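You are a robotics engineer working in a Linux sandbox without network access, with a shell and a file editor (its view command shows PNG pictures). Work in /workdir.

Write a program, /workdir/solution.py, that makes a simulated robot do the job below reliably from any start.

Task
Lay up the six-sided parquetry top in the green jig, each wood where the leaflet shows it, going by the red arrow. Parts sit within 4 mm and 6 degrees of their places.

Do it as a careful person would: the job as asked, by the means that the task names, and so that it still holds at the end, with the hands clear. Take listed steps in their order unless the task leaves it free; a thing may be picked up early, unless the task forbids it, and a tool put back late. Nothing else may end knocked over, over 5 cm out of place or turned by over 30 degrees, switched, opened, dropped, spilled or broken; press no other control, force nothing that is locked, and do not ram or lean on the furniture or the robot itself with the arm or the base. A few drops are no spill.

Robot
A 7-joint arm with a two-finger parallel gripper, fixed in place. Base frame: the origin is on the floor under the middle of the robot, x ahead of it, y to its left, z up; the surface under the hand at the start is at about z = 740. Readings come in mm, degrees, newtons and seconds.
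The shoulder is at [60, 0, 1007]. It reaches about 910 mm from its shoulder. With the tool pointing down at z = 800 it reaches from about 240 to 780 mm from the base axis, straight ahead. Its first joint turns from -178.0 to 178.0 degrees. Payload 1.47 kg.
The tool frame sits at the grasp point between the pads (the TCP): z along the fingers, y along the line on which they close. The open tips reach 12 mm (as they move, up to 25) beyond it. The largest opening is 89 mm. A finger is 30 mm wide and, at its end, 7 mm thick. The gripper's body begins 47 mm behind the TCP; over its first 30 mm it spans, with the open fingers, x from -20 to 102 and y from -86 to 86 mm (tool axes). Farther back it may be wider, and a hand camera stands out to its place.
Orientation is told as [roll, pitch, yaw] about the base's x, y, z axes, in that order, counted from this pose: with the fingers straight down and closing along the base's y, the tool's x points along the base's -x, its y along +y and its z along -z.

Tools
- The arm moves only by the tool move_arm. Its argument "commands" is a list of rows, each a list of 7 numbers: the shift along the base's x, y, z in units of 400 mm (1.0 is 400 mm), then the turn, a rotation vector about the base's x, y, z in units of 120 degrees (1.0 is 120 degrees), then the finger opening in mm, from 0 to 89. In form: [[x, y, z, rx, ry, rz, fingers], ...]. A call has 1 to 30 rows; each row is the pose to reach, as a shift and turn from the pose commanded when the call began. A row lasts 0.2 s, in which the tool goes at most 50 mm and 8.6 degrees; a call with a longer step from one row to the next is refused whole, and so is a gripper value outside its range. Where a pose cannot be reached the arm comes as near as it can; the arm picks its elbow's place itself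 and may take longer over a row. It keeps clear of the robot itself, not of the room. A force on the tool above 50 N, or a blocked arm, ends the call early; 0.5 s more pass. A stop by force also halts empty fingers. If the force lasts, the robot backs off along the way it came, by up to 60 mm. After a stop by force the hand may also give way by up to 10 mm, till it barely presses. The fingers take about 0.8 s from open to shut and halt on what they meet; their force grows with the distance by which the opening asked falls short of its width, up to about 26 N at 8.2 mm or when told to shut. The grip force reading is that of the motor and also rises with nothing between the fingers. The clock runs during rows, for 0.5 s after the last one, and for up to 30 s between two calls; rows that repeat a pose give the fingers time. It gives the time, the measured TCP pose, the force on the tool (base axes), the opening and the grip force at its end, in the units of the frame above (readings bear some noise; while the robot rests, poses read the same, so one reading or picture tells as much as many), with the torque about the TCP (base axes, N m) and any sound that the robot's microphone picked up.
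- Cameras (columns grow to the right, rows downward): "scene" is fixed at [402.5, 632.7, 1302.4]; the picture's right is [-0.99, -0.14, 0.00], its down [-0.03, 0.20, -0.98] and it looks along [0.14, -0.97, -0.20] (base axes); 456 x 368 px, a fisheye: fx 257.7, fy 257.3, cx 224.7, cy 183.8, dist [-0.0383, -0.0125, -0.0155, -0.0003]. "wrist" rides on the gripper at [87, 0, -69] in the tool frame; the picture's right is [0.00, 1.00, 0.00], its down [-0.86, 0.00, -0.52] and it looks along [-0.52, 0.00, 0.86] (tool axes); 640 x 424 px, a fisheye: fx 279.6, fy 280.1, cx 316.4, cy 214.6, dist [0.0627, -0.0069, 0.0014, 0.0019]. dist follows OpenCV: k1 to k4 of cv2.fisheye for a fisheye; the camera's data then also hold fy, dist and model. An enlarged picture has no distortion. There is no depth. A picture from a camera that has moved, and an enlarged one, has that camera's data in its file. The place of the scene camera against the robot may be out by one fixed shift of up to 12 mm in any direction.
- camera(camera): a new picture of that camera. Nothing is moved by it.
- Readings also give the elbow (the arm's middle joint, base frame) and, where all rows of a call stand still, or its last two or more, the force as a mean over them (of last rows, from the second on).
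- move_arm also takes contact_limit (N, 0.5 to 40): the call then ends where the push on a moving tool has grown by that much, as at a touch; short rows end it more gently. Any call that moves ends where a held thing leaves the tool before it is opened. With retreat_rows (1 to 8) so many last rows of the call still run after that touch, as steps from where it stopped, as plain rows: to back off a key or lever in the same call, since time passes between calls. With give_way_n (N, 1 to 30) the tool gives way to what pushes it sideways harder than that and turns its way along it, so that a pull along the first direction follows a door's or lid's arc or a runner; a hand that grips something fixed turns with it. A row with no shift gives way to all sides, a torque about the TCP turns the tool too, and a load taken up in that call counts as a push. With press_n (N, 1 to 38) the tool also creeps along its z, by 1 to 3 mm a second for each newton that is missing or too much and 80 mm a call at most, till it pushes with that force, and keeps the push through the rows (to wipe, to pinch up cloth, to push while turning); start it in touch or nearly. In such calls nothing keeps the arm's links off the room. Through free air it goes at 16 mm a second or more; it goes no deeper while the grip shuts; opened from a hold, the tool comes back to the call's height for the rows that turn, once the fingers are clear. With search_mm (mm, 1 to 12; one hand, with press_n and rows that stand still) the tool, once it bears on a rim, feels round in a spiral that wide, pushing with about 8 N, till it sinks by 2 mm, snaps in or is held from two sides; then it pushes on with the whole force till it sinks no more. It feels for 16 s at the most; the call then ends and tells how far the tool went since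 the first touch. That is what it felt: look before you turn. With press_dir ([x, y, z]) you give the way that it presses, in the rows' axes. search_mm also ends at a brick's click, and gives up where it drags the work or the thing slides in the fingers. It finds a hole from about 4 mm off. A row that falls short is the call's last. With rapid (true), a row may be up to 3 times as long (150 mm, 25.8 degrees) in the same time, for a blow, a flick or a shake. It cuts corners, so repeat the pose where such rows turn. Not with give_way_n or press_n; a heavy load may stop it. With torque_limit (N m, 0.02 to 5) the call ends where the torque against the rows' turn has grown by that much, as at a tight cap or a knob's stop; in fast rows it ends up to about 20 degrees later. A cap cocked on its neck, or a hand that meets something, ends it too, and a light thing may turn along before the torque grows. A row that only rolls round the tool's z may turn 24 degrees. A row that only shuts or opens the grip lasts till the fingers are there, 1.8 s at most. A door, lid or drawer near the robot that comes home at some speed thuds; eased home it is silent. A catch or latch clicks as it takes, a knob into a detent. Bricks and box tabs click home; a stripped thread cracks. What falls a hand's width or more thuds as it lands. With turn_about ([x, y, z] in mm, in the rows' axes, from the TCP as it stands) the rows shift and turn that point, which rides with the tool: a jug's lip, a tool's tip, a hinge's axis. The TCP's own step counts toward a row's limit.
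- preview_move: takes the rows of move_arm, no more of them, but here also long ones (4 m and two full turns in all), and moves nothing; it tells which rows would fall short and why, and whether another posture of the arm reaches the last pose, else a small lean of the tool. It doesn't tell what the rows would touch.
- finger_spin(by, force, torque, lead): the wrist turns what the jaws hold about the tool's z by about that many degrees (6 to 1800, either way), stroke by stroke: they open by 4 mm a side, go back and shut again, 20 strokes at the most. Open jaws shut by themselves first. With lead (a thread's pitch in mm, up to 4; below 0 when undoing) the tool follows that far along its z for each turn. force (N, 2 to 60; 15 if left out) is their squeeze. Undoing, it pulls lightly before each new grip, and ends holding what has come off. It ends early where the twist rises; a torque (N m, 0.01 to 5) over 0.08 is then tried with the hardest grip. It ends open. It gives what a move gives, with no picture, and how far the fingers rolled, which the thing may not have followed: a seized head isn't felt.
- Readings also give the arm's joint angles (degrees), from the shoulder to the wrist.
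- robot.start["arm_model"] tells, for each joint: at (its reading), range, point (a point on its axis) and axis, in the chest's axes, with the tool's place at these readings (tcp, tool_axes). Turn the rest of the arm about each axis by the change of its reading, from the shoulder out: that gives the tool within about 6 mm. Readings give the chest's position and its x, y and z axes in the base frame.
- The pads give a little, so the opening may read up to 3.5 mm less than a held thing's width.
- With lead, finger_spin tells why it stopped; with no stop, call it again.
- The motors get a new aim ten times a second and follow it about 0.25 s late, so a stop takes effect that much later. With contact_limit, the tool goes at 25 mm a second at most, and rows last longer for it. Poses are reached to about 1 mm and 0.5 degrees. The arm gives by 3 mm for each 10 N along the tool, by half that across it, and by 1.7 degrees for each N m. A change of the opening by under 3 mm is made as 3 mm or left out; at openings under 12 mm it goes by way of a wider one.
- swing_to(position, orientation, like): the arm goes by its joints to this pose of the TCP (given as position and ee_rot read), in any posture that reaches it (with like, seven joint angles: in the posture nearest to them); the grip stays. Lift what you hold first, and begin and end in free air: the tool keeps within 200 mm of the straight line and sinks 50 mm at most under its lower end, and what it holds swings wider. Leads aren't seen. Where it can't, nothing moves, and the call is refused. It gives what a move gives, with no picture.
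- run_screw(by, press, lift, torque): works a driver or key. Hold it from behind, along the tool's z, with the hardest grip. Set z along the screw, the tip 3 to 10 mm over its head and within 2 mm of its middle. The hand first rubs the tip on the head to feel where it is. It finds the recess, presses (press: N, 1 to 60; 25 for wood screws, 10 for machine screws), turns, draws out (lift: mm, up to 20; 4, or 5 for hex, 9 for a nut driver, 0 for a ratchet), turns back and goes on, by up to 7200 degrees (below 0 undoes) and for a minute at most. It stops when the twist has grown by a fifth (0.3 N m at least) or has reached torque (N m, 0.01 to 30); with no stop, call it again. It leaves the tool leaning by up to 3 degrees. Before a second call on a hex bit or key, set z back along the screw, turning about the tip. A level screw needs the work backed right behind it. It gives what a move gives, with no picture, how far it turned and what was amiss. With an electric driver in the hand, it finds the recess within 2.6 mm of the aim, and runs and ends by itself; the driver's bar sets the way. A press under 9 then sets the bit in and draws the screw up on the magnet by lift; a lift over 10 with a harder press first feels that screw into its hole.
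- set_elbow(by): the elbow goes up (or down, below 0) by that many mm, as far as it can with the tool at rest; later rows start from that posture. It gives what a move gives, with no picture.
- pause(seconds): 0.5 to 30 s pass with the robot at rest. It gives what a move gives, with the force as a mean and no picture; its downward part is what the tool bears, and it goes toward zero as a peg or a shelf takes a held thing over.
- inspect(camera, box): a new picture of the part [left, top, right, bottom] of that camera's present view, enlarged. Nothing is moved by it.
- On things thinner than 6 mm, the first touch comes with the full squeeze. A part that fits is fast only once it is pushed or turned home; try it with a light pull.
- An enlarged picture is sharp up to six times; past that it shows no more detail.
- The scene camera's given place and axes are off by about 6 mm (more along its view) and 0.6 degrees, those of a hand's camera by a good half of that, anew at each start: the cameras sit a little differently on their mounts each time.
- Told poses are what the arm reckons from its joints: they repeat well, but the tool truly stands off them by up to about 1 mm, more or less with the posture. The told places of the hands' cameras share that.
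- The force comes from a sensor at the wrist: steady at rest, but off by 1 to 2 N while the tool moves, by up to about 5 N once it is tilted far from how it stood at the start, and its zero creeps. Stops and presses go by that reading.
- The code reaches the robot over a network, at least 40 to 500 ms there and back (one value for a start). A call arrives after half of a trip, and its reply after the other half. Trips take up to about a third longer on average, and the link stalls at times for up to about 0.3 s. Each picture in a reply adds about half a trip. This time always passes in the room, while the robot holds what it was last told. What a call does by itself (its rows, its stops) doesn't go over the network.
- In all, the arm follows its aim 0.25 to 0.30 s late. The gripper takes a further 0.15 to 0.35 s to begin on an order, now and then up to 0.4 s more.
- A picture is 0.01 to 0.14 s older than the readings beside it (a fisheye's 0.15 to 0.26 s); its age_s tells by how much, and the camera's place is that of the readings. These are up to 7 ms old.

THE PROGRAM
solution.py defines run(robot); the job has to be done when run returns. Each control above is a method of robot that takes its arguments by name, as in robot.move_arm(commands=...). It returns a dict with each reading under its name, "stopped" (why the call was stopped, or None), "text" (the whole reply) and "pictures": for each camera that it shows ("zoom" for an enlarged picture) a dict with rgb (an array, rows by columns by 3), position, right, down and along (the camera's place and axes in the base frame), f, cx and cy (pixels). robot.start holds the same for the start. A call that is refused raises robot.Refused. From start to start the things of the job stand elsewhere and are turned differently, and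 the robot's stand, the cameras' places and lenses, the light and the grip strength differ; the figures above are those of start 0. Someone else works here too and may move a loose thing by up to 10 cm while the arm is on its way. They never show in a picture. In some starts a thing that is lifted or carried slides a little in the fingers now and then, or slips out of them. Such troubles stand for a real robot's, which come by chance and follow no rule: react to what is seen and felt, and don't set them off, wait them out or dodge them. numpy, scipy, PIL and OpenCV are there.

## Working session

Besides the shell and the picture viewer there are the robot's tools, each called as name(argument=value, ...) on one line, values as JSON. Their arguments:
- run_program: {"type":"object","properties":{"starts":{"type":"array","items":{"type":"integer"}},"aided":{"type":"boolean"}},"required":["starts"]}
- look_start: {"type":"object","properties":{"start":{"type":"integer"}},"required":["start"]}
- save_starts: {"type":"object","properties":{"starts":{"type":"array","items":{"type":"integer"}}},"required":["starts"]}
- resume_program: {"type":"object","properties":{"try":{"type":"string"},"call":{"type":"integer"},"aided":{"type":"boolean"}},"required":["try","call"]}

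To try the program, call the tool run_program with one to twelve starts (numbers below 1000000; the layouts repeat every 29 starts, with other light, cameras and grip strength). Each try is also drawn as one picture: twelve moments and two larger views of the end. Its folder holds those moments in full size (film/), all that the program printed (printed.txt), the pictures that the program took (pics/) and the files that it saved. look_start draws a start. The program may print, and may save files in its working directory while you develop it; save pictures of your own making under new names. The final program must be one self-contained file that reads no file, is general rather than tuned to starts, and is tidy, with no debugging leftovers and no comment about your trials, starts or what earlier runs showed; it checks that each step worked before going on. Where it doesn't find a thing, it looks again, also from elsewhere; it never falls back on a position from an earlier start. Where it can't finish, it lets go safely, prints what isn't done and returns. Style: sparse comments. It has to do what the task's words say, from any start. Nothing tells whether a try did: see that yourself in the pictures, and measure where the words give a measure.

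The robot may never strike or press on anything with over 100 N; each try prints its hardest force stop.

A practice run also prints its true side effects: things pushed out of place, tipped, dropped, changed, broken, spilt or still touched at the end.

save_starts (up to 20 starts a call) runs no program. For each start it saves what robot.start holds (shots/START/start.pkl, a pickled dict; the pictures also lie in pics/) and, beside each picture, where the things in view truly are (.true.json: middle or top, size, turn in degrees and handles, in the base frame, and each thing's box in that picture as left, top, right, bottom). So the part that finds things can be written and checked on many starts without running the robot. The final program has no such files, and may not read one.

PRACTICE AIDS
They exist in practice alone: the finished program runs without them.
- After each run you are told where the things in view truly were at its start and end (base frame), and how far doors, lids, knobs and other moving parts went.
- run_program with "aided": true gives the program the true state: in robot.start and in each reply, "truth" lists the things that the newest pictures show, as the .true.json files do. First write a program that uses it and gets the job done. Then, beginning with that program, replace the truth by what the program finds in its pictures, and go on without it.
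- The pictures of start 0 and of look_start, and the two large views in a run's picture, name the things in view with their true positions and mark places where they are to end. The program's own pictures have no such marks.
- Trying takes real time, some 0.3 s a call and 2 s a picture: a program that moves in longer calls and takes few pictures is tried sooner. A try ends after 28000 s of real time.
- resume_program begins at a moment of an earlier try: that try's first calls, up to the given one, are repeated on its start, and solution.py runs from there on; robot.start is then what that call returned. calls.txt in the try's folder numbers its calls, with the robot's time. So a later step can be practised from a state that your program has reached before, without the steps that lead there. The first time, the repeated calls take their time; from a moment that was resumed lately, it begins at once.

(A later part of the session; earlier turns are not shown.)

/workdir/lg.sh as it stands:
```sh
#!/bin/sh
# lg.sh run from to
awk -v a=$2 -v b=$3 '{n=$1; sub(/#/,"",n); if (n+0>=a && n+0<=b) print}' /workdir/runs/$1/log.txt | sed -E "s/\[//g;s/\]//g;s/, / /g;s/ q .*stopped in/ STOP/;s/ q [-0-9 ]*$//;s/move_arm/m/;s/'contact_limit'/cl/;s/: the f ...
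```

run_program(starts=[58,59,63,64,71,73,77,79,81,82,2947,2951], aided=true)

```text
start 58: the program ran to its end; ended at 988 s after 549 calls; force stops 0; side effects: none; picture: runs/028_start58/film.png
truly, at the start (base frame, mm): mitred border strip middle [666.0, 170.0, 750.0], turned 107.0 degrees; mitred border strip middle [736.0, 392.0, 750.0], turned 46.0 degrees; mitred border strip middle [573.0, 515.0, 750.0], turned 43.0 degrees; mitred border strip middle [562.0, -135.0, 750.0], turned 13.0 degrees; mitred border strip middle [674.0, -24.0, 750.0], turned 89.0 degrees; mitred border strip middle [616.0, -368.0, 750.0], turned -149.0 degrees; maple lozenge middle [403.0, 273.0, 750.0], turned 171.0 degrees; maple lozenge middle [301.0, 215.0, 750.0], turned -45.0 degrees; maple lozenge middle [481.0, -402.0, 750.0], turned 13.0 degrees; maple lozenge middle [579.0, 240.0, 750.0], turned -169.0 degrees; cherry lozenge middle [458.0, -282.0, 750.0], turned 26.0 degrees; cherry lozenge middle [321.0, -376.0, 750.0], turned -18.0 degrees; cherry lozenge middle [333.0, -236.0, 750.0], turned 89.0 degrees; cherry lozenge middle [468.0, 198.0, 750.0], turned -3.0 degrees; walnut lozenge middle [531.0, 384.0, 750.0], turned 99.0 degrees; walnut lozenge middle [644.0, -208.0, 750.0], turned -179.0 degrees
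truly, at the end (base frame, mm): mitred border strip middle [475.0, -39.0, 759.0], turned 0.0 degrees; mitred border strip middle [398.0, 95.0, 759.0], turned -120.0 degrees; mitred border strip middle [553.0, 6.0, 759.0], turned 60.0 degrees; mitred border strip middle [397.0, 7.0, 759.0], turned -60.0 degrees; mitred border strip middle [475.0, 140.0, 759.0], turned -180.0 degrees; mitred border strip middle [552.0, 95.0, 759.0], turned 120.0 degrees; maple lozenge middle [475.0, 89.0, 759.0], turned -89.0 degrees; maple lozenge middle [476.0, 11.0, 759.0], turned -89.0 degrees; maple lozenge middle [408.0, 50.0, 759.0], turned 90.0 degrees; maple lozenge middle [543.0, 50.0, 759.0], turned -90.0 degrees; cherry lozenge middle [509.0, 70.0, 759.0], turned 30.0 degrees; cherry lozenge middle [442.0, 31.0, 759.0], turned 30.0 degrees; cherry lozenge middle [509.0, -8.0, 759.0], turned -148.0 degrees; cherry lozenge middle [442.0, 110.0, 759.0], turned 30.0 degrees; walnut lozenge middle [442.0, 71.0, 759.0], turned -29.0 degrees; walnut lozenge middle [509.0, 109.0, 759.0], turned 150.0 degrees

start 59: the program ran to its end; ended at 999 s after 507 calls; force stops 0; side effects: none; picture: runs/028_start59/film.png
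truly, at the start (base frame, mm): mitred border strip middle [664.0, 164.0, 750.0], turned 81.0 degrees; mitred border strip middle [659.0, 323.0, 750.0], turned -20.0 degrees; mitred border strip middle [522.0, 322.0, 750.0], turned 135.0 degrees; mitred border strip middle [559.0, -174.0, 750.0], turned -35.0 degrees; mitred border strip middle [656.0, -159.0, 750.0], turned 73.0 degrees; mitred border strip middle [748.0, -247.0, 750.0], turned -130.0 degrees; maple lozenge middle [326.0, 495.0, 750.0], turned -170.0 degrees; maple lozenge middle [519.0, 449.0, 750.0], turned -13.0 degrees; maple lozenge middle [549.0, -306.0, 750.0], turned 65.0 degrees; maple lozenge middle [640.0, 426.0, 750.0], turned 69.0 degrees; cherry lozenge middle [545.0, -433.0, 750.0], turned 156.0 degrees; cherry lozenge middle [335.0, -166.0, 750.0], turned 62.0 degrees; cherry lozenge middle [411.0, -381.0, 750.0], turned 18.0 degrees; cherry lozenge middle [385.0, 214.0, 750.0], turned -116.0 degrees; walnut lozenge middle [376.0, 329.0, 750.0], turned -160.0 degrees; walnut lozenge middle [657.0, 31.0, 750.0], turned 82.0 degrees
truly, at the end (base frame, mm): mitred border strip middle [476.0, -39.0, 759.0], turned 0.0 degrees; mitred border strip middle [553.0, 6.0, 759.0], turned 60.0 degrees; mitred border strip middle [552.0, 95.0, 759.0], turned 120.0 degrees; mitred border strip middle [399.0, 5.0, 759.0], turned -60.0 degrees; mitred border strip middle [475.0, 140.0, 759.0], turned -180.0 degrees; mitred border strip middle [398.0, 95.0, 759.0], turned -120.0 degrees; maple lozenge middle [476.0, 11.0, 759.0], turned -90.0 degrees; maple lozenge middle [407.0, 51.0, 759.0], turned -89.0 degrees; maple lozenge middle [475.0, 90.0, 759.0], turned 90.0 degrees; maple lozenge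 middle [543.0, 51.0, 759.0], turned 90.0 degrees; cherry lozenge middle [509.0, -9.0, 759.0], turned -150.0 degrees; cherry lozenge middle [442.0, 31.0, 759.0], turned 30.0 degrees; cherry lozenge middle [509.0, 70.0, 759.0], turned 30.0 degrees; cherry lozenge middle [441.0, 108.0, 759.0], turned -150.0 degrees; walnut lozenge middle [442.0, 70.0, 759.0], turned 150.0 degrees; walnut lozenge middle [509.0, 31.0, 759.0], turned 150.0 degrees

start 63: the program ran to its end; ended at 943 s after 511 calls; force stops 0; side effects: none; picture: runs/028_start63/film.png
truly, at the start (base frame, mm): mitred border strip middle [344.0, 502.0, 750.0], turned 120.0 degrees; mitred border strip middle [471.0, 589.0, 750.0], turned 145.0 degrees; mitred border strip middle [222.0, 616.0, 750.0], turned 117.0 degrees; mitred border strip middle [732.0, 315.0, 750.0], turned 133.0 degrees; mitred border strip middle [647.0, 327.0, 750.0], turned -45.0 degrees; mitred border strip middle [737.0, 101.0, 750.0], turned 143.0 degrees; maple lozenge middle [153.0, 467.0, 750.0], turned 88.0 degrees; maple lozenge middle [388.0, 722.0, 750.0], turned -55.0 degrees; maple lozenge middle [555.0, -32.0, 750.0], turned -68.0 degrees; maple lozenge middle [99.0, 585.0, 750.0], turned 94.0 degrees; cherry lozenge middle [707.0, 27.0, 750.0], turned 123.0 degrees; cherry lozenge middle [524.0, 161.0, 750.0], turned -149.0 degrees; cherry lozenge middle [649.0, -90.0, 750.0], turned 156.0 degrees; cherry lozenge middle [301.0, 182.0, 750.0], turned 171.0 degrees; walnut lozenge middle [218.0, 371.0, 750.0], turned 139.0 degrees; walnut lozenge middle [609.0, 101.0, 750.0], turned 87.0 degrees
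truly, at the end (base frame, mm): mitred border strip middle [419.0, 215.0, 759.0], turned -15.0 degrees; mitred border strip middle [356.0, 277.0, 759.0], turned -75.0 degrees; mitred border strip middle [505.0, 237.0, 759.0], turned 45.0 degrees; mitred border strip middle [379.0, 364.0, 759.0], turned -135.0 degrees; mitred border strip middle [528.0, 324.0, 759.0], turned 105.0 degrees; mitred border strip middle [465.0, 387.0, 759.0], turned 165.0 degrees; maple lozenge middle [470.0, 273.0, 759.0], turned 135.0 degrees; maple lozenge middle [490.0, 349.0, 759.0], turned -45.0 degrees; maple lozenge middle [414.0, 329.0, 759.0], turned -45.0 degrees; maple lozenge middle [394.0, 253.0, 759.0], turned -45.0 degrees; cherry lozenge middle [376.0, 318.0, 759.0], turned -105.0 degrees; cherry lozenge middle [452.0, 339.0, 759.0], turned -105.0 degrees; cherry lozenge middle [433.0, 263.0, 759.0], turned -105.0 degrees; cherry lozenge middle [508.0, 283.0, 759.0], turned -106.0 degrees; walnut lozenge middle [480.0, 311.0, 759.0], turned 16.0 degrees; walnut lozenge middle [405.0, 291.0, 759.0], turned -164.0 degrees

start 64: the program ran to its end; ended at 726 s after 486 calls; force stops 0; side effects: none; picture: runs/028_start64/film.png
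truly, at the start (base frame, mm): mitred border strip middle [154.0, 698.0, 750.0], turned -74.0 degrees; mitred border strip middle [379.0, 499.0, 750.0], turned 7.0 degrees; mitred border strip middle [343.0, 628.0, 750.0], turned -61.0 degrees; mitred border strip middle [698.0, 195.0, 750.0], turned 153.0 degrees; mitred border strip middle [555.0, 465.0, 750.0], turned -59.0 degrees; mitred border strip middle [843.0, 211.0, 750.0], turned -124.0 degrees; maple lozenge middle [272.0, 426.0, 750.0], turned -98.0 degrees; maple lozenge middle [326.0, 175.0, 750.0], turned -19.0 degrees; maple lozenge middle [467.0, 32.0, 750.0], turned 156.0 degrees; maple lozenge middle [108.0, 427.0, 750.0], turned -37.0 degrees; cherry lozenge middle [723.0, 67.0, 750.0], turned -39.0 degrees; cherry lozenge middle [585.0, -53.0, 750.0], turned 179.0 degrees; cherry lozenge middle [699.0, 299.0, 750.0], turned -41.0 degrees; cherry lozenge middle [178.0, 526.0, 750.0], turned -48.0 degrees; walnut lozenge middle [207.0, 313.0, 750.0], turned -91.0 degrees; walnut lozenge middle [631.0, 156.0, 750.0], turned -52.0 degrees
truly, at the end (base frame, mm): mitred border strip middle [528.0, 324.0, 759.0], turned 105.0 degrees; mitred border strip middle [419.0, 214.0, 759.0], turned -15.0 degrees; mitred border strip middle [356.0, 278.0, 759.0], turned -75.0 degrees; mitred border strip middle [465.0, 387.0, 759.0], turned 165.0 degrees; mitred border strip middle [379.0, 364.0, 759.0], turned -135.0 degrees; mitred border strip middle [506.0, 238.0, 759.0], turned 45.0 degrees; maple lozenge middle [491.0, 348.0, 759.0], turned -45.0 degrees; maple lozenge middle [471.0, 273.0, 759.0], turned -45.0 degrees; maple lozenge middle [415.0, 328.0, 759.0], turned -45.0 degrees; maple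 lozenge middle [394.0, 252.0, 759.0], turned -45.0 degrees; cherry lozenge middle [452.0, 339.0, 759.0], turned 75.0 degrees; cherry lozenge middle [508.0, 283.0, 759.0], turned -104.0 degrees; cherry lozenge middle [376.0, 318.0, 759.0], turned 75.0 degrees; cherry lozenge middle [432.0, 264.0, 759.0], turned -105.0 degrees; walnut lozenge middle [480.0, 310.0, 759.0], turned -165.0 degrees; walnut lozenge middle [460.0, 235.0, 759.0], turned 15.0 degrees

start 71: the program ran to its end; ended at 1363 s after 797 calls; force stops 0; side effects: none; picture: runs/028_start71/film.png
truly, at the start (base frame, mm): mitred border strip middle [80.0, 458.0, 750.0], turned 38.0 degrees; mitred border strip middle [424.0, 574.0, 750.0], turned 151.0 degrees; mitred border strip middle [259.0, 659.0, 750.0], turned -43.0 degrees; mitred border strip middle [613.0, 414.0, 750.0], turned 147.0 degrees; mitred border strip middle [572.0, 111.0, 750.0], turned 105.0 degrees; mitred border strip middle [681.0, 324.0, 750.0], turned -147.0 degrees; maple lozenge middle [-116.0, 674.0, 750.0], turned -104.0 degrees; maple lozenge middle [66.0, 669.0, 750.0], turned -132.0 degrees; maple lozenge middle [486.0, 54.0, 750.0], turned 65.0 degrees; maple lozenge middle [206.0, 595.0, 750.0], turned 172.0 degrees; cherry lozenge middle [527.0, 342.0, 750.0], turned -38.0 degrees; cherry lozenge middle [308.0, 177.0, 750.0], turned -87.0 degrees; cherry lozenge middle [435.0, 138.0, 750.0], turned 85.0 degrees; cherry lozenge middle [168.0, 810.0, 750.0], turned 47.0 degrees; walnut lozenge middle [216.0, 272.0, 750.0], turned -96.0 degrees; walnut lozenge middle [405.0, 340.0, 750.0], turned 61.0 degrees
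truly, at the end (base frame, mm): mitred border strip middle [278.0, 356.0, 759.0], turned -15.0 degrees; mitred border strip middle [364.0, 379.0, 759.0], turned 45.0 degrees; mitred border strip middle [238.0, 505.0, 759.0], turned -135.0 degrees; mitred border strip middle [214.0, 418.0, 759.0], turned -75.0 degrees; mitred border strip middle [324.0, 528.0, 759.0], turned 165.0 degrees; mitred border strip middle [387.0, 465.0, 759.0], turned 105.0 degrees; maple lozenge middle [252.0, 394.0, 759.0], turned 134.0 degrees; maple lozenge middle [349.0, 490.0, 759.0], turned 135.0 degrees; maple lozenge middle [329.0, 414.0, 759.0], turned 135.0 degrees; maple lozenge middle [273.0, 466.0, 759.0], turned 135.0 degrees; cherry lozenge middle [291.0, 403.0, 759.0], turned -107.0 degrees; cherry lozenge middle [366.0, 424.0, 759.0], turned -105.0 degrees; cherry lozenge middle [312.0, 479.0, 759.0], turned 75.0 degrees; cherry lozenge middle [235.0, 458.0, 759.0], turned 75.0 degrees; walnut lozenge middle [340.0, 451.0, 759.0], turned -165.0 degrees; walnut lozenge middle [179.0, 600.0, 750.0], turned 15.0 degrees
Stopped because nothing leads any further. Not laid: 2 walnut.

start 73: the program ran to its end; ended at 703 s after 453 calls; force stops 0; side effects: none; picture: runs/028_start73/film.png
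truly, at the start (base frame, mm): mitred border strip middle [750.0, 247.0, 750.0], turned 66.0 degrees; mitred border strip middle [453.0, 169.0, 750.0], turned 81.0 degrees; mitred border strip middle [674.0, 352.0, 750.0], turned 109.0 degrees; mitred border strip middle [592.0, -250.0, 750.0], turned -94.0 degrees; mitred border strip middle [684.0, -195.0, 750.0], turned -80.0 degrees; mitred border strip middle [494.0, -545.0, 750.0], turned -119.0 degrees; maple lozenge middle [631.0, 246.0, 750.0], turned 163.0 degrees; maple lozenge middle [368.0, 366.0, 750.0], turned -150.0 degrees; maple lozenge middle [322.0, -400.0, 750.0], turned 148.0 degrees; maple lozenge middle [542.0, 388.0, 750.0], turned 53.0 degrees; cherry lozenge middle [606.0, -437.0, 750.0], turned 163.0 degrees; cherry lozenge middle [318.0, -231.0, 750.0], turned -101.0 degrees; cherry lozenge middle [518.0, -242.0, 750.0], turned -43.0 degrees; cherry lozenge middle [643.0, -3.0, 750.0], turned 62.0 degrees; walnut lozenge middle [362.0, 133.0, 750.0], turned 68.0 degrees; walnut lozenge middle [413.0, -314.0, 750.0], turned -9.0 degrees
truly, at the end (base frame, mm): mitred border strip middle [398.0, -5.0, 759.0], turned -120.0 degrees; mitred border strip middle [398.0, -95.0, 759.0], turned -60.0 degrees; mitred border strip middle [552.0, -5.0, 759.0], turned 120.0 degrees; mitred border strip middle [474.0, -139.0, 759.0], turned 0.0 degrees; mitred border strip middle [552.0, -94.0, 759.0], turned 60.0 degrees; mitred border strip middle [475.0, 39.0, 759.0], turned 180.0 degrees; maple lozenge middle [407.0, -50.0, 759.0], turned -90.0 degrees; maple lozenge middle [475.0, -88.0, 759.0], turned -90.0 degrees; maple lozenge middle [475.0, -11.0, 759.0], turned 90.0 degrees; maple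 lozenge middle [542.0, -50.0, 759.0], turned 90.0 degrees; cherry lozenge middle [509.0, -109.0, 759.0], turned -150.0 degrees; cherry lozenge middle [509.0, -31.0, 759.0], turned 30.0 degrees; cherry lozenge middle [441.0, 9.0, 759.0], turned 30.0 degrees; cherry lozenge middle [441.0, -68.0, 759.0], turned 30.0 degrees; walnut lozenge middle [509.0, 8.0, 759.0], turned -30.0 degrees; walnut lozenge middle [509.0, -69.0, 759.0], turned -30.0 degrees

start 77: the program ran to its end; ended at 1020 s after 548 calls; force stops 0; side effects: none; picture: runs/028_start77/film.png
truly, at the start (base frame, mm): mitred border strip middle [674.0, 303.0, 750.0], turned -93.0 degrees; mitred border strip middle [767.0, 348.0, 750.0], turned 63.0 degrees; mitred border strip middle [732.0, 525.0, 750.0], turned -29.0 degrees; mitred border strip middle [503.0, -130.0, 750.0], turned 101.0 degrees; mitred border strip middle [731.0, -158.0, 750.0], turned 158.0 degrees; mitred border strip middle [811.0, -285.0, 750.0], turned -65.0 degrees; maple lozenge middle [505.0, 446.0, 750.0], turned 34.0 degrees; maple lozenge middle [784.0, 91.0, 750.0], turned -63.0 degrees; maple lozenge middle [420.0, -164.0, 750.0], turned 74.0 degrees; maple lozenge middle [530.0, 307.0, 750.0], turned -43.0 degrees; cherry lozenge middle [602.0, -231.0, 750.0], turned -111.0 degrees; cherry lozenge middle [609.0, -70.0, 750.0], turned 112.0 degrees; cherry lozenge middle [413.0, -58.0, 750.0], turned 17.0 degrees; cherry lozenge middle [403.0, 319.0, 750.0], turned 72.0 degrees; walnut lozenge middle [619.0, 430.0, 750.0], turned -16.0 degrees; walnut lozenge middle [746.0, -14.0, 750.0], turned 121.0 degrees
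truly, at the end (base frame, mm): mitred border strip middle [575.0, 189.0, 759.0], turned -180.0 degrees; mitred border strip middle [498.0, 55.0, 759.0], turned -60.0 degrees; mitred border strip middle [652.0, 55.0, 759.0], turned 60.0 degrees; mitred border strip middle [652.0, 145.0, 759.0], turned 120.0 degrees; mitred border strip middle [498.0, 145.0, 759.0], turned -120.0 degrees; mitred border strip middle [575.0, 11.0, 759.0], turned 0.0 degrees; maple lozenge middle [507.0, 101.0, 759.0], turned -90.0 degrees; maple lozenge middle [643.0, 100.0, 759.0], turned -91.0 degrees; maple lozenge middle [575.0, 60.0, 759.0], turned 90.0 degrees; maple lozenge middle [575.0, 140.0, 759.0], turned -90.0 degrees; cherry lozenge middle [609.0, 120.0, 759.0], turned -150.0 degrees; cherry lozenge middle [540.0, 81.0, 759.0], turned -150.0 degrees; cherry lozenge middle [609.0, 41.0, 759.0], turned 30.0 degrees; cherry lozenge middle [541.0, 159.0, 759.0], turned 30.0 degrees; walnut lozenge middle [542.0, 120.0, 759.0], turned -30.0 degrees; walnut lozenge middle [609.0, 81.0, 759.0], turned 150.0 degrees

start 79: the program ran to its end; ended at 863 s after 553 calls; force stops 0; side effects: none; picture: runs/028_start79/film.png
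truly, at the start (base frame, mm): mitred border strip middle [717.0, 168.0, 750.0], turned -67.0 degrees; mitred border strip middle [628.0, 63.0, 750.0], turned -180.0 degrees; mitred border strip middle [554.0, 266.0, 750.0], turned -5.0 degrees; mitred border strip middle [654.0, -141.0, 750.0], turned -63.0 degrees; mitred border strip middle [601.0, -401.0, 750.0], turned -87.0 degrees; mitred border strip middle [714.0, -535.0, 750.0], turned -143.0 degrees; maple lozenge middle [338.0, 78.0, 750.0], turned -128.0 degrees; maple lozenge middle [516.0, 30.0, 750.0], turned 5.0 degrees; maple lozenge middle [415.0, -516.0, 750.0], turned -5.0 degrees; maple lozenge middle [445.0, 174.0, 750.0], turned 79.0 degrees; cherry lozenge middle [545.0, -564.0, 750.0], turned -101.0 degrees; cherry lozenge middle [311.0, -402.0, 750.0], turned 130.0 degrees; cherry lozenge middle [457.0, -423.0, 750.0], turned 103.0 degrees; cherry lozenge middle [425.0, 46.0, 750.0], turned -77.0 degrees; walnut lozenge middle [293.0, -123.0, 750.0], turned -47.0 degrees; walnut lozenge middle [422.0, -323.0, 750.0], turned -87.0 degrees
truly, at the end (base frame, mm): mitred border strip middle [475.0, -60.0, 759.0], turned -180.0 degrees; mitred border strip middle [552.0, -105.0, 759.0], turned 120.0 degrees; mitred border strip middle [398.0, -195.0, 759.0], turned -60.0 degrees; mitred border strip middle [475.0, -239.0, 759.0], turned 0.0 degrees; mitred border strip middle [552.0, -195.0, 759.0], turned 60.0 degrees; mitred border strip middle [398.0, -105.0, 759.0], turned -120.0 degrees; maple lozenge middle [475.0, -189.0, 759.0], turned 90.0 degrees; maple lozenge middle [543.0, -150.0, 759.0], turned -90.0 degrees; maple lozenge middle [407.0, -150.0, 759.0], turned -90.0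 degrees; maple lozenge middle [475.0, -110.0, 759.0], turned 90.0 degrees; cherry lozenge middle [510.0, -208.0, 759.0], turned 30.0 degrees; cherry lozenge middle [441.0, -91.0, 759.0], turned -150.0 degrees; cherry lozenge middle [441.0, -169.0, 759.0], turned -150.0 degrees; cherry lozenge middle [509.0, -130.0, 759.0], turned 30.0 degrees; walnut lozenge middle [509.0, -169.0, 759.0], turned -30.0 degrees; walnut lozenge middle [509.0, -91.0, 759.0], turned -29.0 degrees

start 81: the program ran to its end; ended at 955 s after 540 calls; force stops 0; side effects: none; picture: runs/028_start81/film.png
truly, at the start (base frame, mm): mitred border strip middle [431.0, 479.0, 750.0], turned -21.0 degrees; mitred border strip middle [562.0, 490.0, 750.0], turned -93.0 degrees; mitred border strip middle [623.0, 553.0, 750.0], turned 111.0 degrees; mitred border strip middle [550.0, 64.0, 750.0], turned 8.0 degrees; mitred border strip middle [750.0, 3.0, 750.0], turned 53.0 degrees; mitred border strip middle [551.0, -19.0, 750.0], turned 165.0 degrees; maple lozenge middle [351.0, 575.0, 750.0], turned 95.0 degrees; maple lozenge middle [604.0, 374.0, 750.0], turned -29.0 degrees; maple lozenge middle [276.0, -52.0, 750.0], turned -76.0 degrees; maple lozenge middle [371.0, 679.0, 750.0], turned -75.0 degrees; cherry lozenge middle [430.0, -5.0, 750.0], turned 99.0 degrees; cherry lozenge middle [354.0, -160.0, 750.0], turned -89.0 degrees; cherry lozenge middle [241.0, 196.0, 750.0], turned 38.0 degrees; cherry lozenge middle [280.0, 480.0, 750.0], turned 148.0 degrees; walnut lozenge middle [246.0, 341.0, 750.0], turned -73.0 degrees; walnut lozenge middle [413.0, 100.0, 750.0], turned 79.0 degrees
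truly, at the end (base frame, mm): mitred border strip middle [503.0, 256.0, 759.0], turned 60.0 degrees; mitred border strip middle [348.0, 345.0, 759.0], turned -120.0 degrees; mitred border strip middle [347.0, 256.0, 759.0], turned -60.0 degrees; mitred border strip middle [426.0, 211.0, 759.0], turned 0.0 degrees; mitred border strip middle [502.0, 345.0, 759.0], turned 120.0 degrees; mitred border strip middle [425.0, 389.0, 759.0], turned 180.0 degrees; maple lozenge middle [425.0, 339.0, 759.0], turned 90.0 degrees; maple lozenge middle [425.0, 261.0, 759.0], turned 90.0 degrees; maple lozenge middle [357.0, 300.0, 759.0], turned -90.0 degrees; maple lozenge middle [493.0, 301.0, 759.0], turned -90.0 degrees; cherry lozenge middle [459.0, 320.0, 759.0], turned -150.0 degrees; cherry lozenge middle [460.0, 242.0, 759.0], turned 29.0 degrees; cherry lozenge middle [391.0, 359.0, 759.0], turned 31.0 degrees; cherry lozenge middle [392.0, 280.0, 759.0], turned 30.0 degrees; walnut lozenge middle [391.0, 241.0, 759.0], turned 150.0 degrees; walnut lozenge middle [459.0, 359.0, 759.0], turned 150.0 degrees

start 82: the program ran to its end; ended at 888 s after 565 calls; force stops 0; side effects: none; picture: runs/028_start82/film.png
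truly, at the start (base frame, mm): mitred border strip middle [272.0, 654.0, 750.0], turned 67.0 degrees; mitred border strip middle [407.0, 587.0, 750.0], turned -157.0 degrees; mitred border strip middle [203.0, 747.0, 750.0], turned -90.0 degrees; mitred border strip middle [766.0, 336.0, 750.0], turned -47.0 degrees; mitred border strip middle [689.0, 291.0, 750.0], turned 133.0 degrees; mitred border strip middle [780.0, 96.0, 750.0], turned -27.0 degrees; maple lozenge middle [265.0, 441.0, 750.0], turned -138.0 degrees; maple lozenge middle [314.0, 530.0, 750.0], turned -35.0 degrees; maple lozenge middle [642.0, -62.0, 750.0], turned -105.0 degrees; maple lozenge middle [516.0, 540.0, 750.0], turned -63.0 degrees; cherry lozenge middle [673.0, 183.0, 750.0], turned -62.0 degrees; cherry lozenge middle [576.0, 88.0, 750.0], turned -73.0 degrees; cherry lozenge middle [698.0, 7.0, 750.0], turned -41.0 degrees; cherry lozenge middle [193.0, 579.0, 750.0], turned -30.0 degrees; walnut lozenge middle [105.0, 477.0, 750.0], turned -163.0 degrees; walnut lozenge middle [615.0, 451.0, 750.0], turned -74.0 degrees
truly, at the end (base frame, mm): mitred border strip middle [419.0, 285.0, 759.0], turned -15.0 degrees; mitred border strip middle [465.0, 458.0, 759.0], turned 165.0 degrees; mitred border strip middle [528.0, 394.0, 759.0], turned 105.0 degrees; mitred border strip middle [355.0, 348.0, 759.0], turned -75.0 degrees; mitred border strip middle [379.0, 435.0, 759.0], turned -135.0 degrees; mitred border strip middle [505.0, 308.0, 759.0], turned 45.0 degrees; maple lozenge middle [415.0, 399.0, 759.0], turned -45.0 degrees; maple lozenge middle [490.0, 419.0, 759.0], turned -45.0 degrees; maple lozenge middle [469.0, 344.0, 759.0], turned -45.0 degrees; maple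 lozenge middle [394.0, 323.0, 759.0], turned -45.0 degrees; cherry lozenge middle [376.0, 389.0, 759.0], turned -105.0 degrees; cherry lozenge middle [508.0, 354.0, 759.0], turned -105.0 degrees; cherry lozenge middle [432.0, 333.0, 759.0], turned 75.0 degrees; cherry lozenge middle [453.0, 409.0, 759.0], turned 75.0 degrees; walnut lozenge middle [480.0, 381.0, 759.0], turned -165.0 degrees; walnut lozenge middle [404.0, 361.0, 759.0], turned -165.0 degrees

start 2947: the program ran to its end; ended at 939 s after 553 calls; force stops 0; side effects: none; picture: runs/028_start2947/film.png
truly, at the start (base frame, mm): mitred border strip middle [627.0, 441.0, 750.0], turned -34.0 degrees; mitred border strip middle [321.0, 621.0, 750.0], turned 28.0 degrees; mitred border strip middle [92.0, 682.0, 750.0], turned 5.0 degrees; mitred border strip middle [800.0, 199.0, 750.0], turned -149.0 degrees; mitred border strip middle [667.0, 305.0, 750.0], turned 153.0 degrees; mitred border strip middle [767.0, 361.0, 750.0], turned -162.0 degrees; maple lozenge middle [178.0, 525.0, 750.0], turned -49.0 degrees; maple lozenge middle [313.0, 792.0, 750.0], turned -104.0 degrees; maple lozenge middle [594.0, 30.0, 750.0], turned 39.0 degrees; maple lozenge middle [170.0, 812.0, 750.0], turned 13.0 degrees; cherry lozenge middle [677.0, 97.0, 750.0], turned -105.0 degrees; cherry lozenge middle [422.0, 165.0, 750.0], turned 130.0 degrees; cherry lozenge middle [501.0, 97.0, 750.0], turned -159.0 degrees; cherry lozenge middle [219.0, 742.0, 750.0], turned -127.0 degrees; walnut lozenge middle [338.0, 232.0, 750.0], turned -15.0 degrees; walnut lozenge middle [628.0, 210.0, 750.0], turned -70.0 degrees
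truly, at the end (base frame, mm): mitred border strip middle [493.0, 430.0, 759.0], turned 105.0 degrees; mitred border strip middle [383.0, 320.0, 759.0], turned -15.0 degrees; mitred border strip middle [470.0, 343.0, 759.0], turned 45.0 degrees; mitred border strip middle [344.0, 470.0, 759.0], turned -135.0 degrees; mitred border strip middle [430.0, 493.0, 759.0], turned 165.0 degrees; mitred border strip middle [320.0, 384.0, 759.0], turned -75.0 degrees; maple lozenge middle [379.0, 434.0, 759.0], turned -45.0 degrees; maple lozenge middle [358.0, 358.0, 759.0], turned -45.0 degrees; maple lozenge middle [434.0, 379.0, 759.0], turned -44.0 degrees; maple lozenge middle [455.0, 455.0, 759.0], turned -45.0 degrees; cherry lozenge middle [418.0, 444.0, 759.0], turned -105.0 degrees; cherry lozenge middle [472.0, 389.0, 759.0], turned 75.0 degrees; cherry lozenge middle [397.0, 369.0, 759.0], turned -105.0 degrees; cherry lozenge middle [341.0, 425.0, 759.0], turned -105.0 degrees; walnut lozenge middle [425.0, 341.0, 759.0], turned 16.0 degrees; walnut lozenge middle [368.0, 396.0, 759.0], turned 15.0 degrees

start 2951: the program ran to its end; ended at 820 s after 463 calls; force stops 0; side effects: none; picture: runs/028_start2951/film.png
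truly, at the start (base frame, mm): mitred border strip middle [713.0, -30.0, 750.0], turned -94.0 degrees; mitred border strip middle [651.0, 386.0, 750.0], turned -85.0 degrees; mitred border strip middle [669.0, 536.0, 750.0], turned -20.0 degrees; mitred border strip middle [609.0, -130.0, 750.0], turned -94.0 degrees; mitred border strip middle [561.0, -299.0, 750.0], turned 119.0 degrees; mitred border strip middle [808.0, -198.0, 750.0], turned 89.0 degrees; maple lozenge middle [462.0, 401.0, 750.0], turned -125.0 degrees; maple lozenge middle [374.0, 259.0, 750.0], turned 133.0 degrees; maple lozenge middle [343.0, -246.0, 750.0], turned -13.0 degrees; maple lozenge middle [572.0, 311.0, 750.0], turned -150.0 degrees; cherry lozenge middle [346.0, 121.0, 750.0], turned -95.0 degrees; cherry lozenge middle [446.0, -204.0, 750.0], turned 91.0 degrees; cherry lozenge middle [402.0, -332.0, 750.0], turned -83.0 degrees; cherry lozenge middle [715.0, 184.0, 750.0], turned 130.0 degrees; walnut lozenge middle [368.0, 377.0, 750.0], turned -101.0 degrees; walnut lozenge middle [711.0, -181.0, 750.0], turned -14.0 degrees
truly, at the end (base frame, mm): mitred border strip middle [448.0, 145.0, 759.0], turned -120.0 degrees; mitred border strip middle [525.0, 190.0, 759.0], turned -180.0 degrees; mitred border strip middle [525.0, 11.0, 759.0], turned 0.0 degrees; mitred border strip middle [448.0, 55.0, 759.0], turned -60.0 degrees; mitred border strip middle [602.0, 145.0, 759.0], turned 120.0 degrees; mitred border strip middle [602.0, 55.0, 759.0], turned 60.0 degrees; maple lozenge middle [593.0, 100.0, 759.0], turned -90.0 degrees; maple lozenge middle [525.0, 139.0, 759.0], turned 90.0 degrees; maple lozenge middle [525.0, 62.0, 759.0], turned -90.0 degrees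; maple lozenge middle [457.0, 100.0, 759.0], turned -90.0 degrees; cherry lozenge middle [559.0, 41.0, 759.0], turned -150.0 degrees; cherry lozenge middle [559.0, 118.0, 759.0], turned -150.0 degrees; cherry lozenge middle [490.0, 80.0, 759.0], turned 30.0 degrees; cherry lozenge middle [491.0, 158.0, 759.0], turned -151.0 degrees; walnut lozenge middle [492.0, 42.0, 759.0], turned 150.0 degrees; walnut lozenge middle [492.0, 119.0, 759.0], turned -29.0 degrees
```

```bash
cd /workdir && grep -H FACE runs/028*/log.txt | sed 's/runs.028_start//;s/.log.txt//' | grep -v -E "FACE True (1.0|0\.[789][0-9]*) 0.0 (1.0|0.9.) 0\.[89]" | cut -c1-110; grep -E "MOVE|STRAY|TROUBLE|GONE" runs/028_start71/log.txt | sed -E 's/, -?0\.0, -?0\.0//; s/ lean 0.0//' | cut -c1-130 | tail -42
```

```text
2947:#145 FACE True 1.0 90.0 0.79 False ([261.0, 553.0, 751.0], -34.0, 90)
2947:#200 FACE True 1.0 0.0 0.78 False ([319.0, 549.0, 750.0], -149.0, 0)
58:#253 FACE True 1.0 0.0 1.0 0.7 ([599.0, -301.0, 750.0], 67.0, 0)
71:#173 FACE True 0.96 0.0 0.84 0.88 ([391.0, 601.0, 750.0], 168.0, 0)
77:#182 FACE True 0.99 0.0 0.82 0.95 ([625.0, 385.0, 750.0], -38.0, 0)
82:#183 FACE True 1.0 0.0 0.83 0.43 ([691.0, 271.0, 750.0], -50.0, 0)
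82:#201 FACE True 0.82 73.37 0.73 False ([540.0, 288.0, 768.0], -98.0, 72)
82:#222 FACE True 0.99 90.0 0.78 False ([490.0, 128.0, 751.0], 133.0, 90)
#195 MOVE maple lay 11 [486.11, 54.02, 750.1, 65.06] r 430 open 52.4
#214 MOVE maple lay 16 [205.78, 595.23, 750.1, 171.97] r 613 open 52.4
#233 MOVE maple lay 23 [65.62, 668.93, 750.1, 47.51] r 669 open 52.4
#252 MOVE maple tidy 24 [345.06, 488.55, 759.1, -41.44] r 566 open 0
#261 MOVE maple tidy 24 [346.53, 489.33, 759.1, -45.64] r 567 open 0
#271 MOVE maple lay 24 [-116.43, 673.92, 750.1, 76.03] r 697 open 52.4
#291 MOVE cherry lay 14 [307.72, 177.29, 750.1, 92.59] r 305 open 52.4
#311 MOVE maple tidy 24 [346.88, 489.82, 759.1, -45.15] r 568 open 0
#321 MOVE cherry lay 16 [434.25, 137.66, 750.1, 84.37] r 399 open 52.4
#341 MOVE cherry lay 21 [526.27, 341.72, 750.1, 141.99] r 578 open 52.4
#361 MOVE cherry shift 51 [167.48, 810.25, 750.1, 46.72] r 817 lean 30.0 open 52.4
#375 MOVE cherry lay 22 [159.43, 619.75, 750.1, 46.71] r 628 open 52.4
#395 MOVE walnut lay 14 [215.13, 271.87, 750.1, 83.87] r 313 open 52.4
#414 MOVE cherry tidy 24 [310.91, 481.02, 759.1, 75.83] r 543 open 0
#424 MOVE walnut lay 19 [479.41, 250.78, 750.1, 168.13] r 489 open 52.4
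#429 TROUBLE a part slipped out of the fingers
#436 STRAY walnut 0.77 [280.23, 505.28, 770.13] yaw 17.64 tilt 32.45 true ([339.0, 452.0, 759.0], -166.0, 0)
#442 MOVE walnut lay 21 [-0.06, 569.28, 750.1, 81.98] r 573 open 52.4
#462 MOVE walnut lay 30 [405.3, 339.6, 750.1, 60.72] r 484 open 52.4
#477 TROUBLE a walnut did not go in
#490 MOVE walnut lay 22 [179.45, 599.92, 750.1, 13.68] r 612 open 52.4
#505 TROUBLE a walnut did not go in
#518 MOVE walnut lay 23 [179.88, 599.96, 750.1, 15.08] r 612 open 52.4
#533 TROUBLE a walnut did not go in
#546 MOVE walnut lay 24 [179.8, 600.06, 750.1, 14.96] r 612 open 52.4
#561 TROUBLE a walnut did not go in
#574 MOVE walnut lay 34 [180.31, 600.82, 750.1, 14.16] r 613 open 52.4
#589 TROUBLE a walnut did not go in
#602 MOVE walnut lay 33 [179.32, 599.8, 750.1, 14.31] r 612 open 52.4
#617 TROUBLE a walnut did not go in
#630 MOVE walnut lay 35 [179.8, 600.21, 750.1, 14.8] r 612 open 52.4
#645 TROUBLE a walnut did not go in
#658 MOVE walnut lay 35 [179.72, 599.91, 750.1, 14.3] r 612 open 52.4
#673 TROUBLE a walnut did not go in
#686 MOVE walnut lay 35 [179.9, 599.22, 750.1, 14.67] r 611 open 52.4
#701 TROUBLE a walnut did not go in
#714 MOVE walnut lay 37 [180.03, 600.71, 750.1, 14.25] r 613 open 52.4
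#729 TROUBLE a walnut did not go in
#742 MOVE walnut lay 37 [179.82, 600.04, 750.1, 14.27] r 612 open 52.4
#757 TROUBLE a walnut did not go in
#770 MOVE walnut lay 42 [180.11, 600.1, 750.1, 15.88] r 612 open 52.4
#785 TROUBLE a walnut did not go in
```

```bash
cd /workdir && python3 - <<'E'
import glob,re,cv2
z=max(glob.glob('runs/028_start71/pics/*_zoom.png'),key=lambda p:int(re.search(r'(\d+)_zoom',p)[1]))
print(z); cv2.imwrite('/tmp/a.png',cv2.imread(z))
E
```

```text
runs/028_start71/pics/858_zoom.png
```

View /tmp/a.png

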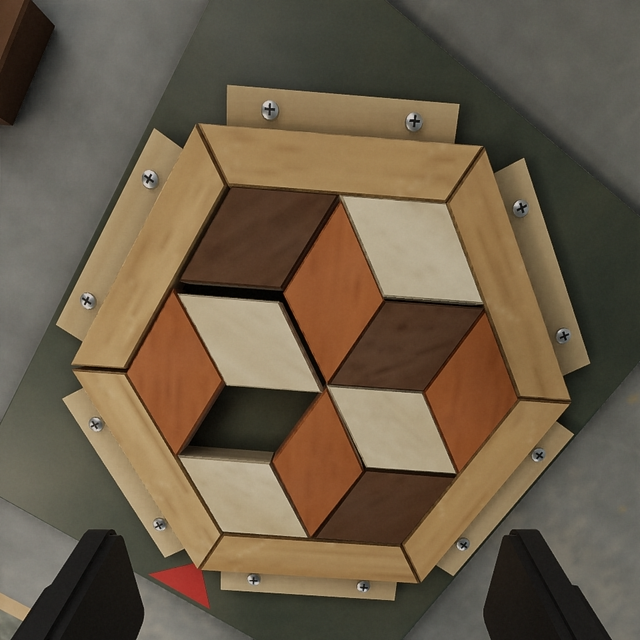

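```bash
cd /workdir && ./lg.sh 028_start71 436 441 200; grep -E "LAID" runs/028_start71/log.txt | awk '{n=$1; sub(/#/,"",n); if (n+0>=410 && n+0<=520 || n+0>780) print}' | cut -c1-420; ./lg.sh 028_start71 466 477 170
```

```text
436 inspect 171 9 498 304 
#436 STRAY walnut 0.77 280.23 505.28 770.13 yaw 17.64 tilt 32.45 true (339.0 452.0 759.0 -166.0 0)
437 m 9  695.5 455.9 238.1 913.5 -0.3 19.8 -149.2 F 0.1 0.3 0.8 T -0.07 0.05 -0.06 w 88.9 0.0
438 camera  
439 m 8  698.5 269.2 426.8 889.4 -0.2 15.0 -149.4 F 0.2 0.2 0.8 T -0.04 0.05 -0.03 w 88.9 0.0
440 inspect 169 16 467 306 
#440 sight 267 1.0
#440 LAID s-0.0,-0.4,-0.2:0.7:0.7 m-0.1,-0.4,-0.6:0.8:1.0 c1.2,0.0,0.9:0.8:0.9 s-0.0,-0.5,-0.1:0.8:0.8 s0.3,-0.3,0.1:0.7:0.6 s-0.3,-0.2,0.6:0.7:0.8 s0.2,-0.3,-0.1:0.8:0.8 s-0.2,-0.3,-0.0:0.8:0.9 m-0.1
441 m 9  707.3 -0.5 569.7 834.2 0.4 0.1 -128.4 F 0.4 0.0 0.6 T 0.0 0.06 -0.01 w 80.0 0.1
#413 LAID s0.3,-0.4,-0.1:0.8:0.7 s-0.1,-0.3,-0.0:0.7:0.7 s0.2,-0.2,0.1:0.7:0.6 s-0.2,-0.2,0.3:0.7:0.8 s0.1,-0.3,0.1:0.8:0.8 s-0.2,-0.4,-0.0:0.8:0.9 m-0.5,0.7,0.6:0.9:0.9 m-0.5,0.2,-0.6:0.8:1.0 m-0.8,-0.4,0.1:0.9:1.0 m-0.3,-0.4,-0.6:0.9:1.0 c-0.0,-0.9,-0.2:0.7:1.0 c1.4,0.1,1.1:0.8:0.9 c0.8,0.5,0.6:0.8:0.9 c-0.4,0.6,0.6:0.8:0.9 w1.0,0.3,-1.3:0.7:1.0
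#422 LAID s0.2,-0.5,0.1:0.8:0.8 s-0.0,-0.4,-0.2:0.7:0.7 s0.6,-0.0,-0.1:0.7:0.6 s-0.2,-0.2,0.1:0.7:0.8 s0.0,-0.1,0.1:0.8:0.8 s-0.0,-0.3,-0.2:0.8:0.9 m-0.3,0.9,0.4:0.9:0.9 m-0.5,0.2,-0.6:0.8:1.0 m-0.6,-0.5,0.1:0.9:1.0 m-0.1,-0.4,-0.6:0.8:1.0 c-0.0,-0.9,-0.2:0.7:1.0 c1.2,0.1,0.9:0.8:0.9 c0.9,0.5,0.8:0.8:0.9 c-0.4,0.7,0.4:0.8:0.9 w0.8,0.4,-1.1:0.7:0.9
#440 LAID s-0.0,-0.4,-0.2:0.7:0.7 m-0.1,-0.4,-0.6:0.8:1.0 c1.2,0.0,0.9:0.8:0.9 s-0.0,-0.5,-0.1:0.8:0.8 s0.3,-0.3,0.1:0.7:0.6 s-0.3,-0.2,0.6:0.7:0.8 s0.2,-0.3,-0.1:0.8:0.8 s-0.2,-0.3,-0.0:0.8:0.9 m-0.1,0.9,0.1:0.9:0.9 m-0.5,-0.0,-0.8:0.8:1.0 m-0.8,-0.5,0.1:0.9:1.0 c-0.0,-0.8,-0.0:0.7:1.0 c-0.5,0.1,-0.2:0.8:0.9 c-0.5,0.8,0.4:0.7:0.9 w0.8,0.1,-0.6:0.7:0.9
#460 LAID s-0.0,-0.2,-0.2:0.7:0.7 m-0.2,-0.4,-0.6:0.8:1.0 c1.1,-0.1,0.9:0.8:0.9 s0.1,-0.4,0.1:0.8:0.7 s0.5,-0.1,0.1:0.7:0.6 s-0.3,-0.4,0.4:0.7:0.8 s0.2,-0.4,0.1:0.8:0.8 s0.3,-0.2,-0.0:0.8:0.9 m-0.2,0.9,-0.1:0.9:0.9 m-0.4,-0.1,-1.0:0.8:1.0 m-0.8,-0.4,-0.1:0.9:1.0 c-0.3,-0.9,-0.2:0.6:1.0 c-0.4,0.3,-0.8:0.8:1.0 c-0.7,0.7,0.4:0.7:0.9 w1.0,-0.1,-0.6:0.7:1.0 w-0.2,-0.0,-0.6:0.7:1.0
#488 LAID s-0.0,-0.3,-0.2:0.7:0.7 m-0.2,-0.4,-0.6:0.8:0.9 c1.1,-0.1,0.9:0.8:0.9 s0.3,-0.5,0.1:0.8:0.8 s0.8,-0.2,-0.1:0.7:0.6 s-0.2,-0.1,0.2:0.7:0.8 s0.1,-0.3,-0.1:0.8:0.8 s0.1,-0.3,-0.2:0.8:0.9 m-0.1,1.2,-0.4:0.9:0.9 m-0.7,-0.1,-1.0:0.8:1.0 m-0.6,-0.4,0.1:0.9:1.0 c-0.1,-0.8,-0.0:0.6:1.0 c-0.7,-0.1,-1.6:0.7:0.9 c-1.5,0.5,0.4:0.8:0.9 w1.4,-0.9,-0.0:0.7:0.9 w-0.2,-0.3,-0.6:0.6:1.0
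#516 LAID s-0.1,-0.3,-0.2:0.7:0.7 m-0.2,-0.5,-0.6:0.8:1.0 c1.2,-0.1,0.9:0.8:0.9 s0.3,-0.4,0.1:0.8:0.8 s0.7,-0.1,-0.1:0.7:0.6 s-0.2,-0.2,0.2:0.7:0.8 s0.1,-0.2,-0.1:0.8:0.8 s0.1,-0.3,-0.2:0.7:0.9 m-0.1,1.2,-0.4:0.9:0.9 m-0.7,-0.1,-0.8:0.8:1.0 m-0.5,-0.4,0.1:0.9:1.0 c-0.3,-0.9,-0.2:0.6:1.0 c-0.6,-0.0,-1.6:0.7:1.0 c-1.3,0.5,0.1:0.8:0.9 w1.4,-0.8,0.2:0.7:0.9 w-0.2,-0.4,-0.1:0.6:1.0
#796 LAID s-0.0,0.0,-0.2:0.7:0.7 m-0.5,-0.4,-0.6:0.8:1.0 c1.0,-0.3,0.9:0.8:0.9 s0.4,-0.7,-0.1:0.8:0.8 s0.6,-0.5,0.5:0.7:0.6 s-0.2,-0.2,0.1:0.7:0.8 s0.2,-0.2,-0.1:0.8:0.9 s-0.0,-0.4,0.1:0.8:0.9 m-0.2,1.3,-0.4:0.9:0.9 m-0.8,-0.1,-0.8:0.8:1.0 m-0.6,-0.5,0.1:0.9:1.0 c-0.0,-0.9,-0.1:0.6:1.0 c-0.6,-0.1,-1.6:0.7:1.0 c-1.1,0.7,0.1:0.8:0.9 w1.6,-0.8,0.2:0.7:0.9 w-0.0,-0.2,-0.9:0.6:1.0
466 m 3  762.8 405.2 327.7 821.6 0.1 0.1 -89.2 F 0.4 0.1 0.3 T -0.01 0.05 -0.02 w 38.2 20.9
467 m 8  765.3 275.1 499.3 825.9 0.0 0.0 -135.2 F -0.1 -0.2 0.6 T 0.03 -0.01 -0.02 w 38.2 20.8
468 m 2  766.4 275.1 498.9 818.8 0.0 0.1 -135.2 F 1.0 0.5 2.9 T 0.08 0.02 -0.04 w 38.2 20.7
469 inspect 233 121 400 323 
#469 held -0.29 0.11 -0.68 -0.27 0.38 -0.68 0.94
470 camera  
#470 sight 155 0.99
471 m 4  769.2 274.9 498.3 804.3 0.0 -0.5 -136.0 F 0.2 -0.1 0.4 T 0.01 0.03 -0.03 w 38.2 20.9
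#471 err 0.01 -0.94 -0.27 -0.1 -0.08 jig 0.16 -0.05 low 11.0
472 m 6 {cl: 10} 771.0 275.5 499.8 803.2 -0.3 0.0 -136.0 F 0.5 0.2 1.3 T 0.02 0.03 -0.01 w 38.2 20.6 STOP row 6
#472 in 0.67 0.8 20.51 0.29 -0.26 -0.08 0.5 0.2 1.3
473 m 3  772.3 275.4 499.7 816.7 -0.3 -0.5 -136.0 F 0.2 -0.1 0.3 T 0.01 0.03 -0.04 w 38.2 21.1
474 inspect 233 121 399 324 
#474 held -0.02 -0.13 -0.14 -0.51 0.21 -0.02 0.96
475 camera  
#475 sight 154 1.0
476 m 4  775.0 274.9 498.8 803.7 -0.8 -0.6 -136.0 F 0.4 -0.1 0.2 T 0.02 0.06 -0.02 w 38.2 21.1
#476 err 0.13 -0.19 0.02 0.02 -0.09 jig -0.1 -0.09 low 11.5
477 m 6 {cl: 10} 776.9 274.8 499.6 803.1 -0.6 0.0 -136.2 F 0.6 0.0 1.7 T 0.04 0.01 -0.03 w 38.2 21.1 STOP row 6
#477 in 0.3 0.69 20.59 0.29 -0.56 -0.28 0.6 0.0 1.7
#477 TROUBLE a walnut did not go in
```

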